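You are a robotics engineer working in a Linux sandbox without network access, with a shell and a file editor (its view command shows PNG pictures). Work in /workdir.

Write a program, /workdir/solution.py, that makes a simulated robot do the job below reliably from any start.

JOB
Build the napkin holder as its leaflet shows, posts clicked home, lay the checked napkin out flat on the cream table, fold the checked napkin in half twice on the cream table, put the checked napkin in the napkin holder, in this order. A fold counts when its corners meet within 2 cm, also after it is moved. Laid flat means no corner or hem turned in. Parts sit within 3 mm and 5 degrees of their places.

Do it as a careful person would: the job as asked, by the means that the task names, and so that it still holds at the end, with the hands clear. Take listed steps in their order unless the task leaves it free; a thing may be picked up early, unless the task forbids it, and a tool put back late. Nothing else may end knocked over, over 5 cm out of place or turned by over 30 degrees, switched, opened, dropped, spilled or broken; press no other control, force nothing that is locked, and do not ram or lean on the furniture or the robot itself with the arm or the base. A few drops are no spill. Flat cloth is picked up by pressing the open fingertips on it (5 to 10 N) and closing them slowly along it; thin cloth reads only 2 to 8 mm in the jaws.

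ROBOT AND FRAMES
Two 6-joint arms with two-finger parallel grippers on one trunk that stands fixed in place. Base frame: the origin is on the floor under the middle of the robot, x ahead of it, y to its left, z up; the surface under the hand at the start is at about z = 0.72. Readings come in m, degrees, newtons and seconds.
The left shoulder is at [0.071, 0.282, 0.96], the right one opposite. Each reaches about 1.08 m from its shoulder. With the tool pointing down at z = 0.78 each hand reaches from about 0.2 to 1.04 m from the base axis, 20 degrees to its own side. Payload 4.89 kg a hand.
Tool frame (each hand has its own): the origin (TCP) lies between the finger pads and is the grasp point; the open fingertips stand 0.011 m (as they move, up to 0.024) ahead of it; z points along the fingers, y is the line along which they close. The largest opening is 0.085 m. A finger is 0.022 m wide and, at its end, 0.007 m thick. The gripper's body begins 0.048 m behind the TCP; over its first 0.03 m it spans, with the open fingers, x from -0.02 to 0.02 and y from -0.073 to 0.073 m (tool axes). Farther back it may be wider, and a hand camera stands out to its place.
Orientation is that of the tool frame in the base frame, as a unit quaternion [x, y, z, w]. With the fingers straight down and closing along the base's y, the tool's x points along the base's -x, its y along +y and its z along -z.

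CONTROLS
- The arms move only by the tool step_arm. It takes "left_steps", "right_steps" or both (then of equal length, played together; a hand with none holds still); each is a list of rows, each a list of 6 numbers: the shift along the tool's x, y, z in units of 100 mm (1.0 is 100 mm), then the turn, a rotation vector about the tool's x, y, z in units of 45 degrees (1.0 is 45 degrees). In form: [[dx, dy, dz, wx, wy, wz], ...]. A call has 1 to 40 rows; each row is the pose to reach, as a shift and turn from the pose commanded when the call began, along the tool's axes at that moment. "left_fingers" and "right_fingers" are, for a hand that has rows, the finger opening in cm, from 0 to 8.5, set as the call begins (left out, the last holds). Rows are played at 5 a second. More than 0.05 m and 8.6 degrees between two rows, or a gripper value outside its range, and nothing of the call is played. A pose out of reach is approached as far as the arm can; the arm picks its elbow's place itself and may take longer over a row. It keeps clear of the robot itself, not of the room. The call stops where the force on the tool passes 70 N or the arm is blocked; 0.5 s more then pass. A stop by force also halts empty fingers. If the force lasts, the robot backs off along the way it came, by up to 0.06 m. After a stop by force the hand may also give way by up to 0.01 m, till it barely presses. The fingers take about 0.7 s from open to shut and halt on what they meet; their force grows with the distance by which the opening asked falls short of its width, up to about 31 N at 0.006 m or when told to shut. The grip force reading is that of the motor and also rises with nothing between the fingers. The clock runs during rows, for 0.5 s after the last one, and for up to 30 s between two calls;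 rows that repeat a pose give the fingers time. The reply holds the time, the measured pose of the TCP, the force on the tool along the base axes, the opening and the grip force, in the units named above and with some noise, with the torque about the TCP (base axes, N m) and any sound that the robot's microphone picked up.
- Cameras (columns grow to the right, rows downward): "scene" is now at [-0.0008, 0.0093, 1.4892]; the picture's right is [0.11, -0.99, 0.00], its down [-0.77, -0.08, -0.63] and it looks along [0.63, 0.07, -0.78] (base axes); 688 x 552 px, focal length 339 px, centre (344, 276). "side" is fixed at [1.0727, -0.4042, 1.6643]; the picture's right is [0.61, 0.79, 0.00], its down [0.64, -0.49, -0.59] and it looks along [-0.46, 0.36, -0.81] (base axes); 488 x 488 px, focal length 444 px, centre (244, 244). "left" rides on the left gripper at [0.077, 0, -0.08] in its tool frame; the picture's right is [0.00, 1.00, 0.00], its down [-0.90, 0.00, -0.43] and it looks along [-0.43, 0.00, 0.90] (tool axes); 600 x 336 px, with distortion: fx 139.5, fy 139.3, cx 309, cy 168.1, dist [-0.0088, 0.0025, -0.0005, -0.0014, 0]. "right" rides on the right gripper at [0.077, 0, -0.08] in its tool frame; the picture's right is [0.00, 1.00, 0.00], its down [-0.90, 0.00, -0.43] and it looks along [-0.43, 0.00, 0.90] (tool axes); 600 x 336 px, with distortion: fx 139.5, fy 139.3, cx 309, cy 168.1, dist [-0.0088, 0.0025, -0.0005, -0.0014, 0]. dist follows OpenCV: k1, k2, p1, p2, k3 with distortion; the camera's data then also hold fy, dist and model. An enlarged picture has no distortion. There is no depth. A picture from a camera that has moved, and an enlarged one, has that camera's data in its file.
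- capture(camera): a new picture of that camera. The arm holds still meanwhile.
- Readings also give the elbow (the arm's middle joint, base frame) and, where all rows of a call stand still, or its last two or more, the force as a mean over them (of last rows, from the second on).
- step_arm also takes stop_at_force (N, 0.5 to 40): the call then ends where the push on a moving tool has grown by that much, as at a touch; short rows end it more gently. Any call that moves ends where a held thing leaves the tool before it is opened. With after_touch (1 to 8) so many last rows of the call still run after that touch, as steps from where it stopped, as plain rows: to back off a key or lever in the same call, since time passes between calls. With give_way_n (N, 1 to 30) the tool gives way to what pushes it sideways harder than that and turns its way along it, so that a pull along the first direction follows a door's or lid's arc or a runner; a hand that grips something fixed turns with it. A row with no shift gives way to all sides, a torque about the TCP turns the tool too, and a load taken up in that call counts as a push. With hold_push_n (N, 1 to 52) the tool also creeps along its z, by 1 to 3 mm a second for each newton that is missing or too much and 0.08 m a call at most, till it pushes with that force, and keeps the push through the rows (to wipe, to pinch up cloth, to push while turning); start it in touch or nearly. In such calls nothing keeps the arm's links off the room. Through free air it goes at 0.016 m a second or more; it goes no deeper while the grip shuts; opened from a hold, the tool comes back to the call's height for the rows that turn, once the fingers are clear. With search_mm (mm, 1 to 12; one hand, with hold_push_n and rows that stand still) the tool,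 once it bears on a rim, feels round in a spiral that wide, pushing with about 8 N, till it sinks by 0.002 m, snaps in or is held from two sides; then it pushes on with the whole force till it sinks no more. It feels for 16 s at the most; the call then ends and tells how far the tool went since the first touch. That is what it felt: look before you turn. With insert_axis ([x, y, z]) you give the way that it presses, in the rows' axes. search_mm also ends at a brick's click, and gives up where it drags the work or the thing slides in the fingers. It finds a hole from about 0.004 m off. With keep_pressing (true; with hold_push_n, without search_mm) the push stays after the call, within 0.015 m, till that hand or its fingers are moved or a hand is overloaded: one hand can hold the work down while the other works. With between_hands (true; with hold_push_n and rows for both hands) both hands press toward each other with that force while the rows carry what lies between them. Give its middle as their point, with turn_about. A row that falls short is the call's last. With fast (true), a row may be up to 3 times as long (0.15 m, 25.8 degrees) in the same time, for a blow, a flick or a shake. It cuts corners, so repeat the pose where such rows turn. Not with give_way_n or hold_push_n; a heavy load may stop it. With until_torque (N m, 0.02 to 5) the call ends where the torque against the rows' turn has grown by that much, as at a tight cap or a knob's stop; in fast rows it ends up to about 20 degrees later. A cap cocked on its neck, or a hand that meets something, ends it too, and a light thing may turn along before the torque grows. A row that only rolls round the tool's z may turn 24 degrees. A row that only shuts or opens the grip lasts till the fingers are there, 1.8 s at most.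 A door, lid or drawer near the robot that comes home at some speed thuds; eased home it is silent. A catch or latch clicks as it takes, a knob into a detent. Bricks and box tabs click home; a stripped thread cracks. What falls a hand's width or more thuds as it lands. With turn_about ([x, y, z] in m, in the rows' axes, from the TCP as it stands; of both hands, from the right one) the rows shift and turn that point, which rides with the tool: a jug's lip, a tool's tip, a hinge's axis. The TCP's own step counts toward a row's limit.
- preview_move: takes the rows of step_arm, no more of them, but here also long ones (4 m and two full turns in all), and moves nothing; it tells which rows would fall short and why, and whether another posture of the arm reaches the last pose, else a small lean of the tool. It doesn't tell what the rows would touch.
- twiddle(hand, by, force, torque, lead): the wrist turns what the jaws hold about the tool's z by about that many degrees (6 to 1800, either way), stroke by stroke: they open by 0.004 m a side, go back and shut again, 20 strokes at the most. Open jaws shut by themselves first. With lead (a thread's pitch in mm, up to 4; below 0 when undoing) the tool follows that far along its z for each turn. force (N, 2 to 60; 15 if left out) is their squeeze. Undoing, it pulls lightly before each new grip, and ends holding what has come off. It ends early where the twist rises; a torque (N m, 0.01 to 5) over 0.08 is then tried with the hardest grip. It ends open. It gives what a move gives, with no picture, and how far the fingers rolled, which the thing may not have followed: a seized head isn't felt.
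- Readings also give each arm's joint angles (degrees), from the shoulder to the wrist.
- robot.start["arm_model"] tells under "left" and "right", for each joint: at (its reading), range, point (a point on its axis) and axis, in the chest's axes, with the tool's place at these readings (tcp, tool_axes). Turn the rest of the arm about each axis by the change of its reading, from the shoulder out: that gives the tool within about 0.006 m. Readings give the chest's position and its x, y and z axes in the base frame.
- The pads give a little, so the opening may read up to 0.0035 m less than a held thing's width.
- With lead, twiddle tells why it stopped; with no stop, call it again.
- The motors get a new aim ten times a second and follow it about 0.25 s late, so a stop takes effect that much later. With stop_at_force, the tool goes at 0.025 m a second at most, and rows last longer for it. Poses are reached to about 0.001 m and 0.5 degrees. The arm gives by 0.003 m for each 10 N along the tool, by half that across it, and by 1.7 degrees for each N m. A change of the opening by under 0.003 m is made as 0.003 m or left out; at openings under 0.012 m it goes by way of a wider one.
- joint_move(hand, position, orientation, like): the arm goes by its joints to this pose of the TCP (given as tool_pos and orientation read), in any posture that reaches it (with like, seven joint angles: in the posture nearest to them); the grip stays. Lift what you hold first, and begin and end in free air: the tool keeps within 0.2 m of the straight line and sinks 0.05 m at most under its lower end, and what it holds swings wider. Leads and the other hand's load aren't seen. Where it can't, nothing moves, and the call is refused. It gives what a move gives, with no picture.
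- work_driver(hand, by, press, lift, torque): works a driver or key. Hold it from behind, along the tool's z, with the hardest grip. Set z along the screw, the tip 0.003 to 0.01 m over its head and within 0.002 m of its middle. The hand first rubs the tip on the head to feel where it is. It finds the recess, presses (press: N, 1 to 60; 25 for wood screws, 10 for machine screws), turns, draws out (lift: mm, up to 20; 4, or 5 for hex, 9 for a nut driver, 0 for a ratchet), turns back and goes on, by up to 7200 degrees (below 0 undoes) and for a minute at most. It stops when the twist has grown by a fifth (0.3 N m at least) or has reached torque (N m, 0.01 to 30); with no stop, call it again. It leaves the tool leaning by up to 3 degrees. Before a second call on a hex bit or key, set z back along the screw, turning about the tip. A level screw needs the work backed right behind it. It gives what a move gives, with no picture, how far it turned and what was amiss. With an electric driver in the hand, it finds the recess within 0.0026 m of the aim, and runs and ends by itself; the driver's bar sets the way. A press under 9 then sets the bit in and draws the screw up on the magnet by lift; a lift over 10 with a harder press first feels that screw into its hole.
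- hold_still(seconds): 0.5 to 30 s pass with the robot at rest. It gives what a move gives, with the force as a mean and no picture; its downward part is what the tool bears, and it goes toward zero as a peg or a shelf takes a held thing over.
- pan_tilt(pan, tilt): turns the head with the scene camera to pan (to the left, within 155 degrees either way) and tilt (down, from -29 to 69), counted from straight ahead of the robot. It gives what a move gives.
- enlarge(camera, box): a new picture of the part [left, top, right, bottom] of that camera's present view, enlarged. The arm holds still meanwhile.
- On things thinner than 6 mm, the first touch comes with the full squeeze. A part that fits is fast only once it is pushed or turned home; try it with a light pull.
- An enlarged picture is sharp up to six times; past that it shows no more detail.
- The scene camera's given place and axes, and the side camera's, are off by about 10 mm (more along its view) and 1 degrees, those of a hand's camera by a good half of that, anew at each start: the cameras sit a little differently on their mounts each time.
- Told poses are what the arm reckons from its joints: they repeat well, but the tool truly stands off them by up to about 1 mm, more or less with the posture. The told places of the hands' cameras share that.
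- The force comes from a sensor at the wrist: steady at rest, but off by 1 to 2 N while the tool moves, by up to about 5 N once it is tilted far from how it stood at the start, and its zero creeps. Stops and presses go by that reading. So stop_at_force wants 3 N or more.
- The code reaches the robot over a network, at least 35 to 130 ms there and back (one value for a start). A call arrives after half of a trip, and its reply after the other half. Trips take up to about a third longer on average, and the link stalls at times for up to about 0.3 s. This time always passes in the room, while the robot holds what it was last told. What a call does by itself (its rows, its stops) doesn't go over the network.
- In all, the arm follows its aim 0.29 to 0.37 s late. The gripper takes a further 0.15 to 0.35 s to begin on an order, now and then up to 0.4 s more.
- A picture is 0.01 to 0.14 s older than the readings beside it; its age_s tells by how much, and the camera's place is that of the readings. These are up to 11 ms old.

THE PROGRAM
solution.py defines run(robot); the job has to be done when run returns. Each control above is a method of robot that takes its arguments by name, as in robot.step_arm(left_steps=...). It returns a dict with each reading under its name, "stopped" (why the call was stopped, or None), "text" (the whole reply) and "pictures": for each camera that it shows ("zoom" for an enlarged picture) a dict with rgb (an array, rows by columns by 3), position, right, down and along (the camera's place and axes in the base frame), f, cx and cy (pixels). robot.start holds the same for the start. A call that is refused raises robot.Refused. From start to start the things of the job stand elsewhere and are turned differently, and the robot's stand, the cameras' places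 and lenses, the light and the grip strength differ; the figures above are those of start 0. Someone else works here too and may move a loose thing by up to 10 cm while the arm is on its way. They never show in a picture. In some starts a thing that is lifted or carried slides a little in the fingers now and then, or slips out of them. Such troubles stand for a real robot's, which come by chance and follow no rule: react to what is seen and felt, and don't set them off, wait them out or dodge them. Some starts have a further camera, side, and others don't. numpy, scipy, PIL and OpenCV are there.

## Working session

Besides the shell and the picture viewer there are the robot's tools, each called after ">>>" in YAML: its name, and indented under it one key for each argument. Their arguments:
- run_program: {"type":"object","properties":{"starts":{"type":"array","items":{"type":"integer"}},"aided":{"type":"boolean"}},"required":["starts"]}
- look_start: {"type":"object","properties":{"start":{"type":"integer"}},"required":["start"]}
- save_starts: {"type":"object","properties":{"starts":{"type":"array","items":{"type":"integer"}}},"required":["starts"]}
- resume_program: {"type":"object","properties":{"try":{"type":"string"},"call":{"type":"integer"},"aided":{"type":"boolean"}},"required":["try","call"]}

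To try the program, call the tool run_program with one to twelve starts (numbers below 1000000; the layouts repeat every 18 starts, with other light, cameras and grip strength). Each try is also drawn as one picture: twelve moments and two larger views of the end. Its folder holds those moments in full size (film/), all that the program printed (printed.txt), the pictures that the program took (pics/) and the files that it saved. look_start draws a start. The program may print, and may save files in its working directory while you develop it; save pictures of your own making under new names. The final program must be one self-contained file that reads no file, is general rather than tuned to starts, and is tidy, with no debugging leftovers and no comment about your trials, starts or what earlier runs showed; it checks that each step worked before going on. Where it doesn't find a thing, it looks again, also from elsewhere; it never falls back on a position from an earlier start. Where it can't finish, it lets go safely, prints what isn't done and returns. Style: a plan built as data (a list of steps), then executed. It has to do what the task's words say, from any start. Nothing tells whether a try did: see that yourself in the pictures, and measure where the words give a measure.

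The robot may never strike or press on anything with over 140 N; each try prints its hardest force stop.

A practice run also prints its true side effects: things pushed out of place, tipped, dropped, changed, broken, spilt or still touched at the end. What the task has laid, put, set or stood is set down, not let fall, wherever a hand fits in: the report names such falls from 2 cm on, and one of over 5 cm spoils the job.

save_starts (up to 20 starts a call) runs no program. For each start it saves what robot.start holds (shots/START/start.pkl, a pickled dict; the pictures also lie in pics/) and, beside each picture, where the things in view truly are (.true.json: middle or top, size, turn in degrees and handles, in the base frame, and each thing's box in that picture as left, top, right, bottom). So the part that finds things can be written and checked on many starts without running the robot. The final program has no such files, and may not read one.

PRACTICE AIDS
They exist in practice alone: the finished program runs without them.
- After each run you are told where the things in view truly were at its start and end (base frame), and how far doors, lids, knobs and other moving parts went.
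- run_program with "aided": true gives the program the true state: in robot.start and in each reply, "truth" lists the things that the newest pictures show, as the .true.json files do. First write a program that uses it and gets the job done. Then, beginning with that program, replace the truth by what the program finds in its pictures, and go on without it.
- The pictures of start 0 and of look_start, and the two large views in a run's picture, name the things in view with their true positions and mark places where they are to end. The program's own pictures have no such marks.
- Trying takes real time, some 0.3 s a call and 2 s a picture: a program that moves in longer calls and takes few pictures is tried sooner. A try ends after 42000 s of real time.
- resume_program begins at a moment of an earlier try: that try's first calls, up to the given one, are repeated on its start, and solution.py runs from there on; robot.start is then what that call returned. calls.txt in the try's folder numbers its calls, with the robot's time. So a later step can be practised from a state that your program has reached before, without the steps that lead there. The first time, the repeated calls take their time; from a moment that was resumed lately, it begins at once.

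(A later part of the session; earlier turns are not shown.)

View /workdir/tmp/out.png

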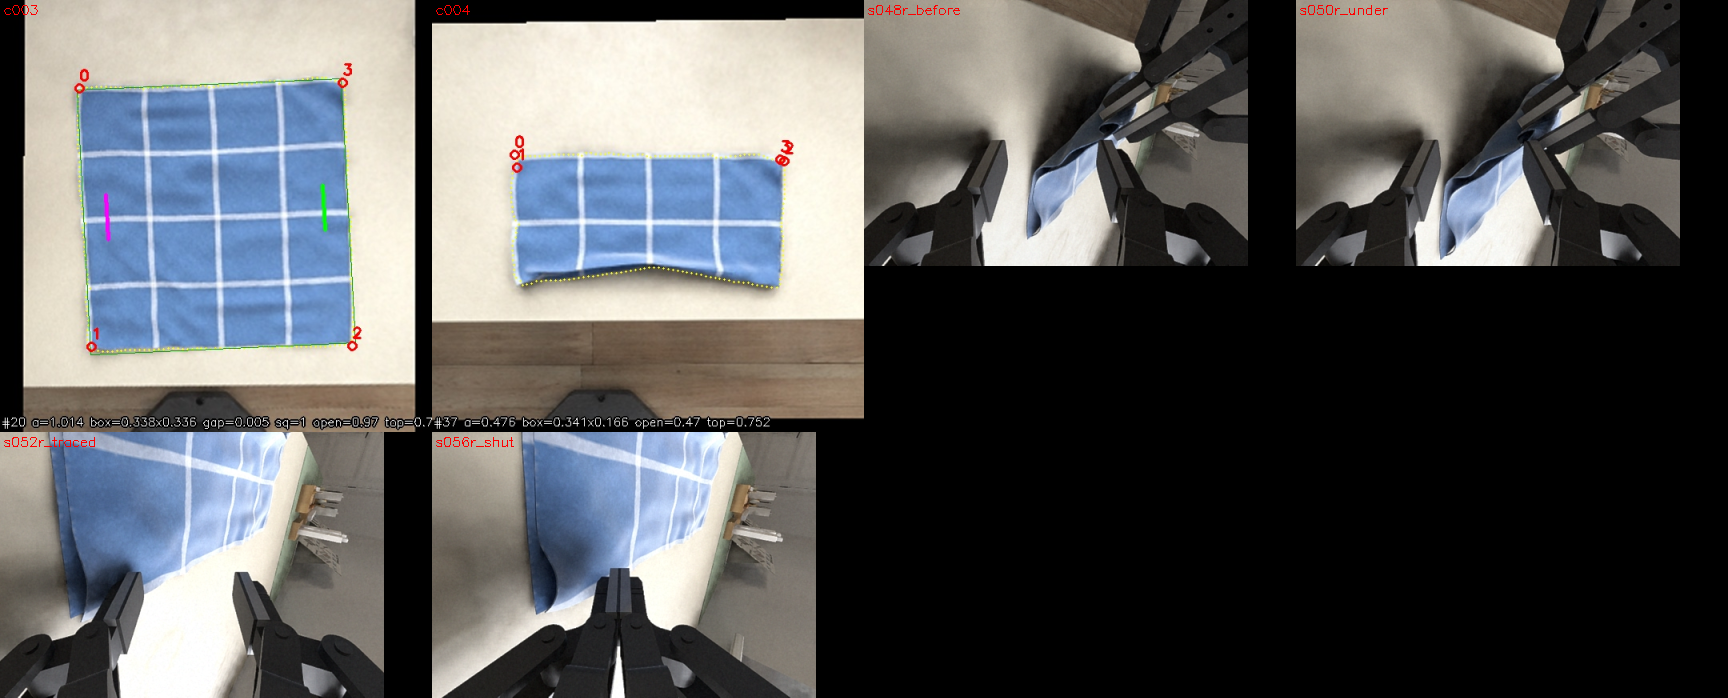

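```bash
cd /workdir && ls && wc -l src/*.py
```

```text
cl.py
ds.py
last.sh
lg.py
lib.py
mk.py
mkdev.sh
mock.py
mont.py
pics
runs
shots
show.sh
solution.py
src
start0
t1.py
t2.py
t3.py
t4.py
t5.py
t6.py
t7.py
t8.py
t9.py
tmp
   255 src/bench.py
   402 src/build.py
    74 src/cl0.py
    52 src/cl1.py
   542 src/cloth.py
   230 src/core.py
    50 src/d1.py
    78 src/dev.py
    82 src/dev0.py
    21 src/e1.py
    24 src/e10.py
    18 src/e11.py
    19 src/e12.py
    40 src/e13.py
    37 src/e14.py
    27 src/e15.py
    42 src/e16.py
    38 src/e17.py
    42 src/e18.py
    31 src/e19.py
    16 src/e2.py
    48 src/e20.py
    16 src/e21.py
    79 src/e22.py
     5 src/e23.py
    59 src/e24.py
    98 src/e25.py
    26 src/e3.py
    17 src/e4.py
    19 src/e5.py
    14 src/e6.py
    36 src/e7.py
    35 src/e8.py
    17 src/e9.py
    72 src/eye.py
    92 src/face.py
   158 src/find.py
   154 src/fit.py
   104 src/fold.py
    14 src/m1.py
    14 src/m2.py
    63 src/main.py
   153 src/outline.py
    75 src/page.py
    34 src/rs.py
  3522 total
```

```bash
cd /workdir && cat src/cloth.py
```

```text
# ---------------------------------------------------------------- a place for the napkin

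AHEAD, LEFT = vec(1, 0, 0), vec(0, 1, 0)
SIDES = {"left": 1, "right": -1}


def look_down(bench, middle, distance, half=None):
    """A picture from as straight above the place as either hand's camera can get."""
    options, blocks = [], bench.blocks()
    for hand, yaw, lean in itertools.product(HANDS, (0, 90, -90, 170, -170), range(0, 60, 10)):
        root = bench.rig.arms[hand].root
        axes = turn(direction(heading(middle - root) - 90), lean) @ facing(yaw)
        tool = bench.eyes[hand].aim(middle, distance, axes, 0.07)
        if bench.room(hand, tool, 0.085, blocks) > 0.02:
            options.append((lean + abs(yaw) / 40 + 3 * norm(middle - root), hand, tool))
    if not options:
        raise Trouble("no camera gets over that place")
    _, hand, tool = min(options, key=lambda option: option[0])
    bench.take_over(hand)
    bench.travel(hand, tool, fingers=0.085)
    return bench.eyes[hand].look(None if half is None else area(middle, half, 0))


def map_table(bench):
    """A plan of the table, and which of its cells are bare or bear only the holder or the napkin."""
    plan = Plan(bench.holder[:3, 3], 0.9, 0.01)
    free = on_holder(bench, plan.grid(), 0.03)
    for y in (-0.35, 0, 0.4):
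        view = look_down(bench, at_height(bench.holder[:3, 3] + LEFT * y, TABLE), 0.5)
        maps = colour_maps(view)
        free |= plan.draw(view, maps["table"]) > 0.5
        free |= ndimage.binary_dilation(plan.draw(view, maps["napkin"]) > 0.5, iterations=3)
        dbg(view, 'map')
    return plan, ndimage.binary_closing(free, iterations=2) & (inside(bench.table, plan.grid()) > 0)


def on_holder(bench, points, margin):
    return np.abs(apply(np.linalg.inv(bench.holder), points)[..., :2]).max(-1) < SLAB.half[0] + margin


def strain(bench, spot):
    """How awkward it is for the arms to work on a napkin that is spread out about the spot."""
    total = 0.0
    for hand, side in SIDES.items():
        near, far = (norm(at_height(spot + vec(x, side * SIDE / 2, 0) - bench.rig.arms[hand].root, 0))
                     for x in (-SIDE / 2, SIDE / 2))
        total += (max(0, far - 0.8) / 0.1) ** 2 + (max(0, 0.42 - near) / 0.07) ** 2
    return total + (max(0, 0.52 - spot[0]) / 0.06) ** 2 + (max(0, abs(spot[1]) - 0.12) / 0.1) ** 2


def make_room(bench):
    """Choose a free spot for the napkin that both hands reach, and slide the holder to the right of it."""
    bench.heap = None
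    check_holder(bench)
    plan, free = map_table(bench)
    places, holder = plan.grid(), bench.holder[:3, 3]
    behind = places[~free & (inside(bench.table, places) > 0.04) & (places[..., 0] > bench.back)]
    bench.back_end = behind[:, 1].max(initial=-2.0) + 0.03

    def clear(middle, half):
        low, high = (np.rint(plan.cells(middle + side * vec(*half, 0))).astype(int) for side in (-1, 1))
        return min(low) >= 0 and free[low[0]:high[0] + 1, low[1]:high[1] + 1].mean() > 0.995

    runs = [run for run in np.arange(0, 0.6, 0.01) if clear(holder - LEFT * (run + 0.15), (0.1, 0.03))]
    run = 0.01 * sum(np.isclose(runs, 0.01 * np.arange(len(runs))))
    spots = [spot for spot in places[free] if holder[1] - run < spot[1] - 0.36 and clear(spot, (0.17, 0.21))]
    if not spots:
        raise Trouble("there is no room on the table for the napkin")

    def cost(spot):
        shift = max(0, holder[1] - spot[1] + 0.41)
        return strain(bench, spot) + shift + 40 * max(0, shift - run) + 2 * (not clear(spot, (0.18, 0.24)))

    bench.spot = min(spots, key=cost)
    shift = min(run, holder[1] - bench.spot[1] + 0.41)
    note('room', bench.spot, 'run', run, 'shift', shift, 'back', bench.back, bench.back_end, 'holder', holder)
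    dbg_map(free)
    if shift > 0.02:
        pull_holder(bench, RIGHT_SLAT, -LEFT * shift)


def handy(bench, leeway):
    """The place, within the leeway of the spot, where something smaller than the whole napkin is best reached."""
    return bench.spot + AHEAD * np.clip(min(0.63, bench.back - 0.1) - bench.spot[0], -leeway, leeway)


def see_napkin(bench):
    """The napkin's outline on the table; where it is not all in view, the camera follows it or searches."""
    places = [bench.spot + LEFT * y for y in (0, 0.3, -0.3, -0.6)]
    middle, distance = bench.napkin if bench.napkin is not None else places[1], 0.46

    def allowed(points):
        hidden = (points[..., 0] > bench.back + 0.01) & (points[..., 1] < bench.back_end - 0.03)
        return (inside(bench.table, points) > -0.02) & ~on_holder(bench, points, 0.005) & ~hidden

    for _ in range(6):
        view = look_down(bench, middle, distance, 0.55 * distance)
        napkin, whole = trace(view, middle, allowed)
        dbg_cloth(bench, view, napkin, whole)
        if whole and norm(napkin.middle - middle) < 0.12:
            bench.napkin = at_height(napkin.middle, TABLE)
            return napkin
        if napkin is None and not places:
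            break
        middle = places.pop(0) if napkin is None else at_height(napkin.middle, TABLE)
        distance = min(distance + 0.04, 0.56)
    raise Trouble("the napkin does not show on the table")


# ---------------------------------------------------------------- hands on cloth

def touching(point, axes, opening=0.0):
    """The tool pose whose fingertips stand over the point, with their lowest edge at its height."""
    drop = 0.011 * abs(axes[2, 0]) + (opening / 2 + 0.007) * abs(axes[2, 1])
    return pose(point + UP * drop - axes[:, 2] * tip_reach(opening), axes)


def fingertips(bench, hand):
    return apply(bench.rig.tool(hand), UP * tip_reach(bench.rig.opening(hand)))


def reaching(bench, hand, point, axes, opening=0.0):
    """Like touching, with the tool swung out of these axes as little as the arm needs."""
    arm = bench.rig.arms[hand]
    pivot = direction(heading(point - arm.root) - 90)
    tools = [touching(point, turn(pivot, swing) @ axes, opening) for swing in (0, 10, -10, 20, -20, 30, 40, 50, 60)]
    return next((tool for tool in tools if arm.margin(tool) > 9), max(tools, key=arm.margin))


def contacts(bench, hand, point, across, yaw, opening):
    """The poses, cheapest first with their cost, that put both fingertips on the table about the point, to close
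    along `across`; `yaw` is the turn of the hand that is preferred."""
    found, arm, blocks = [], bench.rig.arms[hand], bench.blocks()[1:]
    for side, tilt in itertools.product((90, -90), (0, 15, -15, 28, -28, 40, -40)):
        axes = facing(heading(across) + side, tilt)
        tool = touching(at_height(point - axes[:, 0] * 0.011 * np.sign(tilt), TABLE), axes, opening)
        if min(bench.room(hand, shifted(tool, shift), 0.06, blocks) for shift in (across * 0.03, -across * 0.03, UP * 0.1)) > 0:
            found.append((abs(tilt) / 20 + (abs(arm.yaw(tool) - yaw) / 100) ** 2 + max(0, 12 - arm.margin(tool)) / 8, tool))
    return sorted(found, key=lambda contact: contact[0])


def apart(bench, tools):
    """The least distance between the two hands and arms in these poses."""
    balls = []
    for hand, tool in tools.items():
        own, joints = hand_balls(0.06), bench.rig.arms[hand].solve(tool)[1]
        links = np.linspace(joints[:-1], joints[1:], 5).reshape(-1, 3)
        balls.append(np.r_[np.c_[apply(tool, own[:, :3]), own[:, 3]], np.c_[links, np.full(len(links), 0.065)]])
    first, second = balls[0][:, None], balls[1]
    return (np.linalg.norm((first - second)[..., :3], axis=2) - (first + second)[..., 3]).min()


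def both_contacts(bench, points, acrosses, opening):
    """The cheapest pair of contacts for the two hands, with their cameras outside, as (cost, tools)."""
    turned = heading(points[0] - points[1]) - 90
    options = [contacts(bench, hand, point, across, turned - 90 * SIDES[hand], opening)[:4]
               for hand, point, across in zip(HANDS, points, acrosses)]
    for left, right in sorted(itertools.product(*options), key=lambda pair: pair[0][0] + pair[1][0]):
        tools = dict(zip(HANDS, (left[1], right[1])))
        if all(apart(bench, {hand: shifted(tools[hand], -across * drag) for hand, across in zip(HANDS, acrosses)}) > 0.012
               for drag in (0, opening / 2)):
            return left[0] + right[0], tools
    return np.inf, None


def hover(bench, tools, opening):
    """Bring one hand or both to 0.1 m over these poses."""
    rig = bench.rig
    if len(tools) == 1:
        bench.take_over(*tools)
    else:
        across = unit(at_height((tools["left"] - tools["right"])[:3, 3], 0))
        for hand in sorted(HANDS, key=lambda hand: abs(rig.place(hand)[1])):
            waiting = apply(tools[hand], UP * TIP) + across * 0.08 * SIDES[hand] + UP * 0.14
            bench.travel(hand, reaching(bench, hand, waiting, tools[hand][:3, :3]), fingers=opening)
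    for hand, tool in tools.items():
        bench.travel(hand, shifted(tool, UP * 0.1), fingers=opening)


def check_unmoved(bench, hand, napkin):
    """Make sure, from close by, that the napkin still lies as it was seen."""
    view, rim = bench.eyes[hand].look(napkin.rim), napkin.rim[::5]
    rim = rim[np.linalg.norm(rim - fingertips(bench, hand), axis=1) < 0.22]
    inward = np.array([unit(napkin.middle - point) for point in rim])
    within, beyond = blueness(view, rim + inward * 0.016), blueness(view, rim - inward * 0.016)
    wrong = np.sum(within < 0.1) + np.sum(beyond > 0.35)
    note('unmoved', wrong, np.isfinite(within).sum())
    if wrong > 0.2 * np.isfinite(within).sum():
        raise Trouble("the napkin is no longer where it was")


def press_on(bench, tools):
    """Lower the fingertips from above these poses till they press on the cloth."""
    rig = bench.rig
    rig.follow({hand: [shifted(tool, UP * 0.025)] for hand, tool in tools.items()}, speed=0.12)
    rig.follow({hand: [shifted(tool, UP * 0.002)] for hand, tool in tools.items()}, speed=0.025, stop_at_force=6)
    rig.stay(list(tools), 4, hold_push_n=PUSH)


def holding(bench, hand):
    return 0.0007 < bench.rig.opening(hand) < 0.02


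def pinch(bench, tools, drags):
    """Pinch the cloth up; while it shuts, each hand moves by its drag."""
    rig = bench.rig
    press_on(bench, tools)
    longest = max(norm(drag) for drag in drags.values())
    rig.follow({hand: [shifted(rig.tool(hand), drags[hand])] for hand in tools}, speed=max(longest / 4, 0.001),
               rest=1, fingers=0.008, hold_push_n=PUSH)
    rig.stay(list(tools), 3, fingers=0)
    note('pinch', [rig.opening(hand) for hand in tools])
    if not all(holding(bench, hand) for hand in tools):
        release(bench, list(tools), 0.06, UP * 0.012, UP * 0.1)
        raise Trouble("the fingers did not catch the cloth")


def release(bench, hands, opening, *shifts):
    """Open the fingers and draw them off the cloth."""
    rig = bench.rig
    rig.stay(hands, 5, fingers=opening)
    rig.follow({hand: [shifted(rig.tool(hand), shift) for shift in shifts] for hand in hands}, speed=0.1)


def carry(bench, stops, speed):
    """Move the cloth through the stops, each a tool pose by hand."""
    reply = bench.rig.follow({hand: [stop[hand] for stop in stops] for hand in stops[0]}, speed=speed)
    if reply["stopped"] or not all(holding(bench, hand) for hand in stops[0]):
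        raise Trouble("the cloth has slipped from the fingers")
    if any(norm(bench.rig.place(hand) - tool[:3, 3]) > 0.012 for hand, tool in stops[-1].items()):
        raise Trouble("the hands did not get there with the cloth")


def leaning(way, degrees):
    """The turn that swings the fingertips back against that way."""
    return turn(direction(heading(way) + 90), degrees)


def abreast(bench, middle, half, bearing, axes, opening=0.0):
    """Poses for hands that hold the cloth at `half` from the middle, on a line of that bearing; `axes` is by hand."""
    flare = (len(axes) - 1) * max(0, 0.095 - half) * 330
    return {hand: reaching(bench, hand, middle + direction(bearing) * half * SIDES[hand],
                           leaning(direction(bearing), flare * SIDES[hand]) @ axes[hand], opening) for hand in axes}


def held_line(bench, hands):
    """The middle, on the table, of what the hands hold, half their distance and the bearing of the line between."""
    first, last = (at_height(fingertips(bench, hand), TABLE) for hand in (hands[0], hands[-1]))
    return (first + last) / 2, norm(first - last) / 2, heading(first - last)


def put_cloth_down(bench):
    """Lay whatever cloth the hands still hold on the free spot, and let go."""
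    rig = bench.rig
    hands = [hand for hand in HANDS if holding(bench, hand)]
    if not hands:
        return
    for hand in set(HANDS) - set(hands):
        rig.nudge(hand, UP * 0.08)
        bench.park(hand)
    middle, half, bearing = held_line(bench, hands)
    axes, height = {hand: facing(rig.arms[hand].yaw(rig.tool(hand))) for hand in hands}, 0.42
    stops = [abreast(bench, place, half, bearing, axes, 0.06) for place in
             (middle + UP * height, bench.spot + vec(-0.12, 0, height), bench.spot + vec(0.08, 0, 0.025))]
    for stop in stops:
        rig.follow({hand: [stop[hand]] for hand in hands}, speed=0.15)
    release(bench, hands, 0.06, UP * 0.12)
    bench.napkin, bench.trail, bench.folds = bench.spot, -AHEAD, 0


# ---------------------------------------------------------------- laying the napkin out flat

BITE = 0.055
PUSH = 6


def bites(bench, napkin, inset):
    """Where the fingers could pinch a tip of the outline, as (merit, tip, middle of the fingers, way out)."""
    found = []
    for (tip, out, sharpness), skew in itertools.product(napkin.tips(), (0, 30, -30)):
        point = tip - out * inset
        out = turn(UP, skew) @ out
        point = point - out * BITE / 2
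        while inside(bench.table, point + out * BITE / 2) < 0.012 and norm(point - tip) < 0.1:
            point = point - out * 0.005
        if napkin.depth(point - out * (BITE / 2 + 0.005))[0] > 0.004:
            trailing = 0 if bench.trail is None else ramp((tip - napkin.middle) @ bench.trail, -0.1, 0.2)
            found.append((sharpness + trailing + 2 * norm(tip - napkin.middle) - abs(skew) / 150, tip, point, out))
    return sorted(found, key=lambda bite: -bite[0])


def best_pair(bench, napkin, choices):
    """The two bites that most look like the ends of one hem, as (merit, tools, ways out)."""
    pairs, best, hemness = [], (-np.inf, None, None), {}
    for left, right in itertools.permutations(choices[:18], 2):
        chord, key = left[1] - right[1], (*left[1], *right[1])
        if abs(heading(chord) - 90) < 70 and 0.13 < norm(chord) < SIDE + 0.025:
            hemness[key] = hemness.get(key) or napkin.hemness(left[1], right[1])
            pairs.append((left[0] + right[0] + 1.5 * hemness[key] + 3 * norm(chord), left, right))
    for merit, left, right in sorted(pairs, key=lambda pair: -pair[0]):
        if merit > best[0]:
            cost, tools = both_contacts(bench, (left[2], right[2]), (left[3], right[3]), BITE)
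            best = max(best, (merit - 0.15 * cost, tools, dict(zip(HANDS, (left[3], right[3])))), key=lambda b: b[0])
    return best


def spread_with_one_hand(bench, choices):
    """Hang the napkin from one tip, which untangles it, and draw it out across the table."""
    options = [(0.3 * cost - merit, hand, tool, out) for merit, _, point, out in choices[:3] for hand in HANDS
               for cost, tool in contacts(bench, hand, point, out, 0, BITE)[:1]]
    if not options:
        raise Trouble("no hand reaches the napkin")
    _, hand, tool, out = min(options, key=lambda option: option[0])
    dbg_plan('one', {hand: tool})
    hover(bench, {hand: tool}, BITE)
    pinch(bench, {hand: tool}, {hand: -out * BITE / 2})
    way, start = -LEFT * SIDES[hand], held_line(bench, [hand])[0]
    middle = handy(bench, 0.04)
    axes = facing(bench.rig.arms[hand].yaw(tool))
    carry(bench, [{hand: reaching(bench, hand, start + UP * z, axes)} for z in (0.15, 0.3, 0.46)], 0.15)
    carry(bench, [{hand: reaching(bench, hand, middle + way * s + UP * z, facing(0), 0.06)}
                  for s, z in ((-0.23, 0.46), (-0.23, 0.39), (0.16, 0.04), (0.2, 0.018))], 0.15)
    release(bench, [hand], 0.06, UP * 0.12)
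    bench.napkin, bench.trail = middle, -way


def spread_with_both_hands(bench, tools, outs):
    """Hang the napkin taut between the hands and draw it onto the table, away from the robot."""
    rig, spot = bench.rig, bench.spot
    dbg_plan('two', tools)
    hover(bench, tools, BITE)
    pinch(bench, tools, {hand: -outs[hand] * BITE / 2 for hand in HANDS})
    start, half, bearing = held_line(bench, HANDS)
    yaws = {hand: rig.arms[hand].yaw(tools[hand]) for hand in HANDS}
    end = spot + AHEAD * 0.105
    hang = vec(max(end[0] - 0.4, 0.22), end[1], TABLE)
    above = vec(max(hang[0], spot[0] - 0.1), end[1], TABLE)

    def lifted(share, z):
        axes = {hand: facing(yaw + share * (-90 * SIDES[hand] - yaw)) for hand, yaw in yaws.items()}
        return abreast(bench, start + share * (above - start) + UP * z, half, bearing + share * (90 - bearing), axes)

    carry(bench, [lifted(0, 0.06), lifted(0.3, 0.2), lifted(0.65, 0.33), lifted(1, 0.41)], 0.15)
    rig.follow({hand: [shifted(rig.tool(hand), LEFT * side * max(0.17 - half, 0.01))] for hand, side in SIDES.items()},
               speed=0.025, stop_at_force=3)
    half = max(half, held_line(bench, HANDS)[1] - 0.004)
    note('span', round(2 * half, 3))
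    way = ((0, 0.41, 90), (0, 0.32, 90), (0.25, 0.25, 85), (0.5, 0.175, 75), (0.7, 0.115, 65), (0.9, 0.05, 55), (1, 0.008, 45))
    carry(bench, [abreast(bench, hang + share * (end - hang) + UP * z, half, 90,
                          {hand: facing(-yaw * side) for hand, side in SIDES.items()}, 0.06 * share) for share, z, yaw in way], 0.15)
    release(bench, HANDS, 0.06, UP * 0.12)
    bench.napkin, bench.trail = spot, -AHEAD


def spread(bench, napkin, first):
    """Take the napkin up by its tips and lay it out anew; it takes deeper bites where the fingers miss."""
    choices = bites(bench, napkin, 0.02 if first else 0.013)
    _, tools, outs = (0, None, None) if first else best_pair(bench, napkin, choices)
    if tools is None:
        spread_with_one_hand(bench, choices)
    else:
        spread_with_both_hands(bench, tools, outs)


def sweep(bench, napkin, gap, point, out):
    """Smooth the cloth out to the point: one fingertip holds it down while the other strokes outward."""
    rig, narrow, wide = bench.rig, 0.014, 0.084
    point = point + (napkin.corners.mean(0) - point - out * (out @ (napkin.corners.mean(0) - point))) * 0.06
    farthest = np.clip(2 * gap + 0.012, 0.068, 0.17)
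    for back in np.linspace(farthest, 0.068, 1 + int(np.ceil((farthest - 0.075) / 0.05))):
        start = point - out * (back - narrow / 2)
        options = [(cost + 2 * (rig.place(hand)[2] > TABLE + 0.2), hand, tool) for hand in HANDS
                   for cost, tool in contacts(bench, hand, start + out * 0.02, out, rig.arms[hand].yaw(rig.tool(hand)), narrow)[:1]]
        if not options:
            return
        _, hand, tool = min(options, key=lambda option: option[0])
        tool = shifted(tool, -out * 0.02)
        dbg_plan('sweep', {hand: tool})
        bench.take_over(hand)
        bench.travel(hand, shifted(tool, UP * 0.06), fingers=narrow)
        press_on(bench, {hand: tool})
        rig.nudge(hand, out * (wide - narrow) / 2, speed=0.015, fingers=wide, hold_push_n=6)
        rig.nudge(hand, UP * 0.06, speed=0.12)


def smooth(bench, napkin):
    """Sweep out what is turned in on top, for as long as that helps; the corners are always swept."""
    swept = False
    for _ in range(4):
        if not napkin.roughly_square or napkin.flat and swept:
            break
        gaps, chosen = napkin.gaps(), []
        for gap in sorted(gaps, key=lambda gap: -gap[0]):
            if gap[0] > 0.009 and all(norm(gap[1] - other[1]) > 0.1 for other in chosen):
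                chosen.append(gap)
        if not swept:
            chosen += [gap for gap in gaps[:4] if all(norm(gap[1] - other[1]) > 0.02 for other in chosen)]
        for gap in sorted(chosen, key=lambda gap: gap[1][1] < napkin.middle[1]):
            sweep(bench, napkin, *gap)
        before, napkin, swept = napkin, see_napkin(bench), True
        if napkin.share < before.share + 0.004 and not before.flat:
            break
    return napkin


def lay_flat(bench):
    """Spread and smooth the napkin, round by round, till its whole square shows."""
    bench.folds, napkin = 0, see_napkin(bench)
    for _ in range(12):
        napkin = smooth(bench, napkin)
        if napkin.flat and inside(bench.table, napkin.rim).min() > 0 and fold_line(bench, napkin) is not None:
            return
        try:
            spread(bench, napkin, bench.trail is None)
        except Trouble as trouble:
            note('TROUBLE', trouble)
            put_cloth_down(bench)
        napkin = see_napkin(bench)
    raise Trouble("the napkin does not come flat")


# ---------------------------------------------------------------- folding it and putting it away

FOLD_BITE = 0.06


def fold_line(bench, napkin):
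    """Poses for the two hands near the ends of the napkin's middle line, or None."""
    corners = napkin.corners
    k = int(np.argmax((corners + np.roll(corners, -1, 0))[:, 1]))
    hems = [(corners[(k + i) % 4], corners[(k + i + 1) % 4]) for i in (0, 2)]
    ends = [(first + second) / 2 for first, second in hems]
    inward = unit(ends[1] - ends[0]) * 0.03
    return both_contacts(bench, (ends[0] + inward, ends[1] - inward), [unit(b - a) for a, b in hems], FOLD_BITE)[1]


def fold(bench, napkin, tools, middle, way):
    """Pinch up the napkin's middle line, so that its halves hang together, and lay it down that way about `middle`."""
    rig, hands = bench.rig, list(tools)
    dbg_plan('fold', tools)
    hover(bench, tools, FOLD_BITE)
    check_unmoved(bench, hands[0], napkin)
    pinch(bench, tools, {hand: np.zeros(3) for hand in hands})
    bench.folds = -1
    start, half, bearing = held_line(bench, hands)
    yaws = {hand: rig.arms[hand].yaw(tools[hand]) for hand in hands}
    carry(bench, [abreast(bench, start + UP * 0.19, half, bearing, {hand: facing(yaw) for hand, yaw in yaws.items()})], 0.12)
    axes = {hand: facing(yaw + wrap(heading(way) + 90 - yaw, 180)) for hand, yaw in yaws.items()}
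    carry(bench, [abreast(bench, middle + way * s + UP * z, half, 90, {hand: leaning(way, lean) @ axes[hand] for hand in hands})
                  for s, z, lean in ((-0.11, 0.19, 0), (-0.11, 0.16, 0), (-0.09, 0.125, 0), (0.02, 0.028, 20), (0.05, 0.008, 35))], 0.1)
    release(bench, hands, 0.02, way * 0.035 + UP * 0.02, way * 0.05 + UP * 0.1)
    bench.napkin, bench.trail = middle, -way


def fold_once(bench):
    napkin = see_napkin(bench)
    tools = fold_line(bench, napkin) if napkin.flat else None
    if tools is None:
        bench.folds = -1
        raise Trouble("the napkin no longer lies flat within reach")
    fold(bench, napkin, tools, handy(bench, 0.06) + AHEAD * 0.02, -AHEAD)
    if not see_napkin(bench).measures(SIDE, SIDE / 2):
        raise Trouble("the halves do not meet")
    bench.folds = 1


def fold_again(bench):
    napkin = see_napkin(bench)
    middle, long, _ = napkin.box()
    options = contacts(bench, "right", middle, unit(long), 0, FOLD_BITE) if napkin.measures(SIDE, SIDE / 2) else []
    if not options:
        bench.folds = -1
        raise Trouble("the napkin no longer lies folded within reach")
    fold(bench, napkin, {"right": options[0][1]}, handy(bench, 0.06), -LEFT)
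    if not see_napkin(bench).measures(SIDE / 2, SIDE / 2):
        raise Trouble("the quarters do not meet")
    bench.folds = 2


def scoop(bench, napkin):
    """Take the folded napkin by its last fold, with one finger slid underneath so that all layers are held."""
    rig, opening = bench.rig, 0.04
    middle, *sides = napkin.box()
    side = max(sides, key=lambda side: abs(side[1]))
    out = -unit(side) * np.sign(side[1])
    edge = napkin.rim[np.argmin(np.linalg.norm(napkin.rim - middle - out * norm(side) / 2, axis=1))]
    axes = leaning(out, 48) @ facing(heading(out) + 90)
    low = axes[:, 1] * -np.sign(axes[2, 1])

    def lower_finger(outside, height):
        point = at_height(edge + out * outside, TABLE + height)
        return pose(point - low * (opening / 2 + 0.007) - axes[:, 2] * tip_reach(opening), axes)

    if bench.room("right", lower_finger(0.03, 0.002), opening, bench.blocks()[1:]) < 0:
        bench.folds = -1
        raise Trouble("the hand can't get under the napkin's fold")
    hover(bench, {"right": lower_finger(0.03, 0)}, opening)
    check_unmoved(bench, "right", napkin)
    rig.move("right", lower_finger(0.03, 0.008), speed=0.1)
    rig.nudge("right", -UP * 0.015, speed=0.02, stop_at_force=3)
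    height = rig.place("right")[2] - lower_finger(0, 0)[2, 3] + 0.001
    rig.move("right", lower_finger(-0.014, height), speed=0.03)
    rig.stay("right", 4, fingers=0)
    note('scoop', round(height * 1000, 1), rig.opening("right"))
    if not holding(bench, "right"):
        release(bench, ["right"], opening, out * 0.04 + UP * 0.01, out * 0.04 + UP * 0.1)
        raise Trouble("the fingers did not catch the fold")
    return out


def see_into_holder(bench):
    """The outline of the napkin in the holder, or None."""
    view = look_down(bench, bench.holder[:3, 3], 0.36, 0.17)
    napkin, _ = trace(view, bench.holder[:3, 3], lambda points: on_holder(bench, points, 0.08), PLATE_TOP + 0.008)
    dbg_cloth(bench, view, napkin, True)
    return napkin


def put_away(bench):
    """Carry the folded napkin over to the holder and lay it in."""
    check_holder(bench, "right")
    napkin = see_napkin(bench)
    if not napkin.measures(SIDE / 2, SIDE / 2):
        bench.folds = -1
        raise Trouble("the napkin no longer lies folded")
    out = scoop(bench, napkin)
    bench.folds = -1

    def stops(origin, way, steps):
        return [{"right": reaching(bench, "right", origin + way * s + UP * z, leaning(way, lean) @ facing(heading(way) + 90))}
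                for s, z, lean in steps]

    carry(bench, stops(held_line(bench, ["right"])[0], out, ((-0.03, 0.06, 35), (-0.11, 0.19, 0), (-0.11, 0.25, 0))), 0.1)
    way = -bench.holder[:3, 1]
    carry(bench, stops(bench.holder[:3, 3], way, ((-0.075, 0.24, 0), (-0.075, 0.155, 0), (-0.06, 0.125, 0),
                                                  (0.04, 0.04, 15), (0.063, 0.018, 22))), 0.1)
    release(bench, ["right"], 0.02, way * 0.018 + UP * 0.045, way * 0.018 + UP * 0.12)
    napkin = see_into_holder(bench)
    if napkin is None or not on_holder(bench, napkin.rim, -0.018).all():
        raise Trouble("the napkin does not lie in the holder")
```

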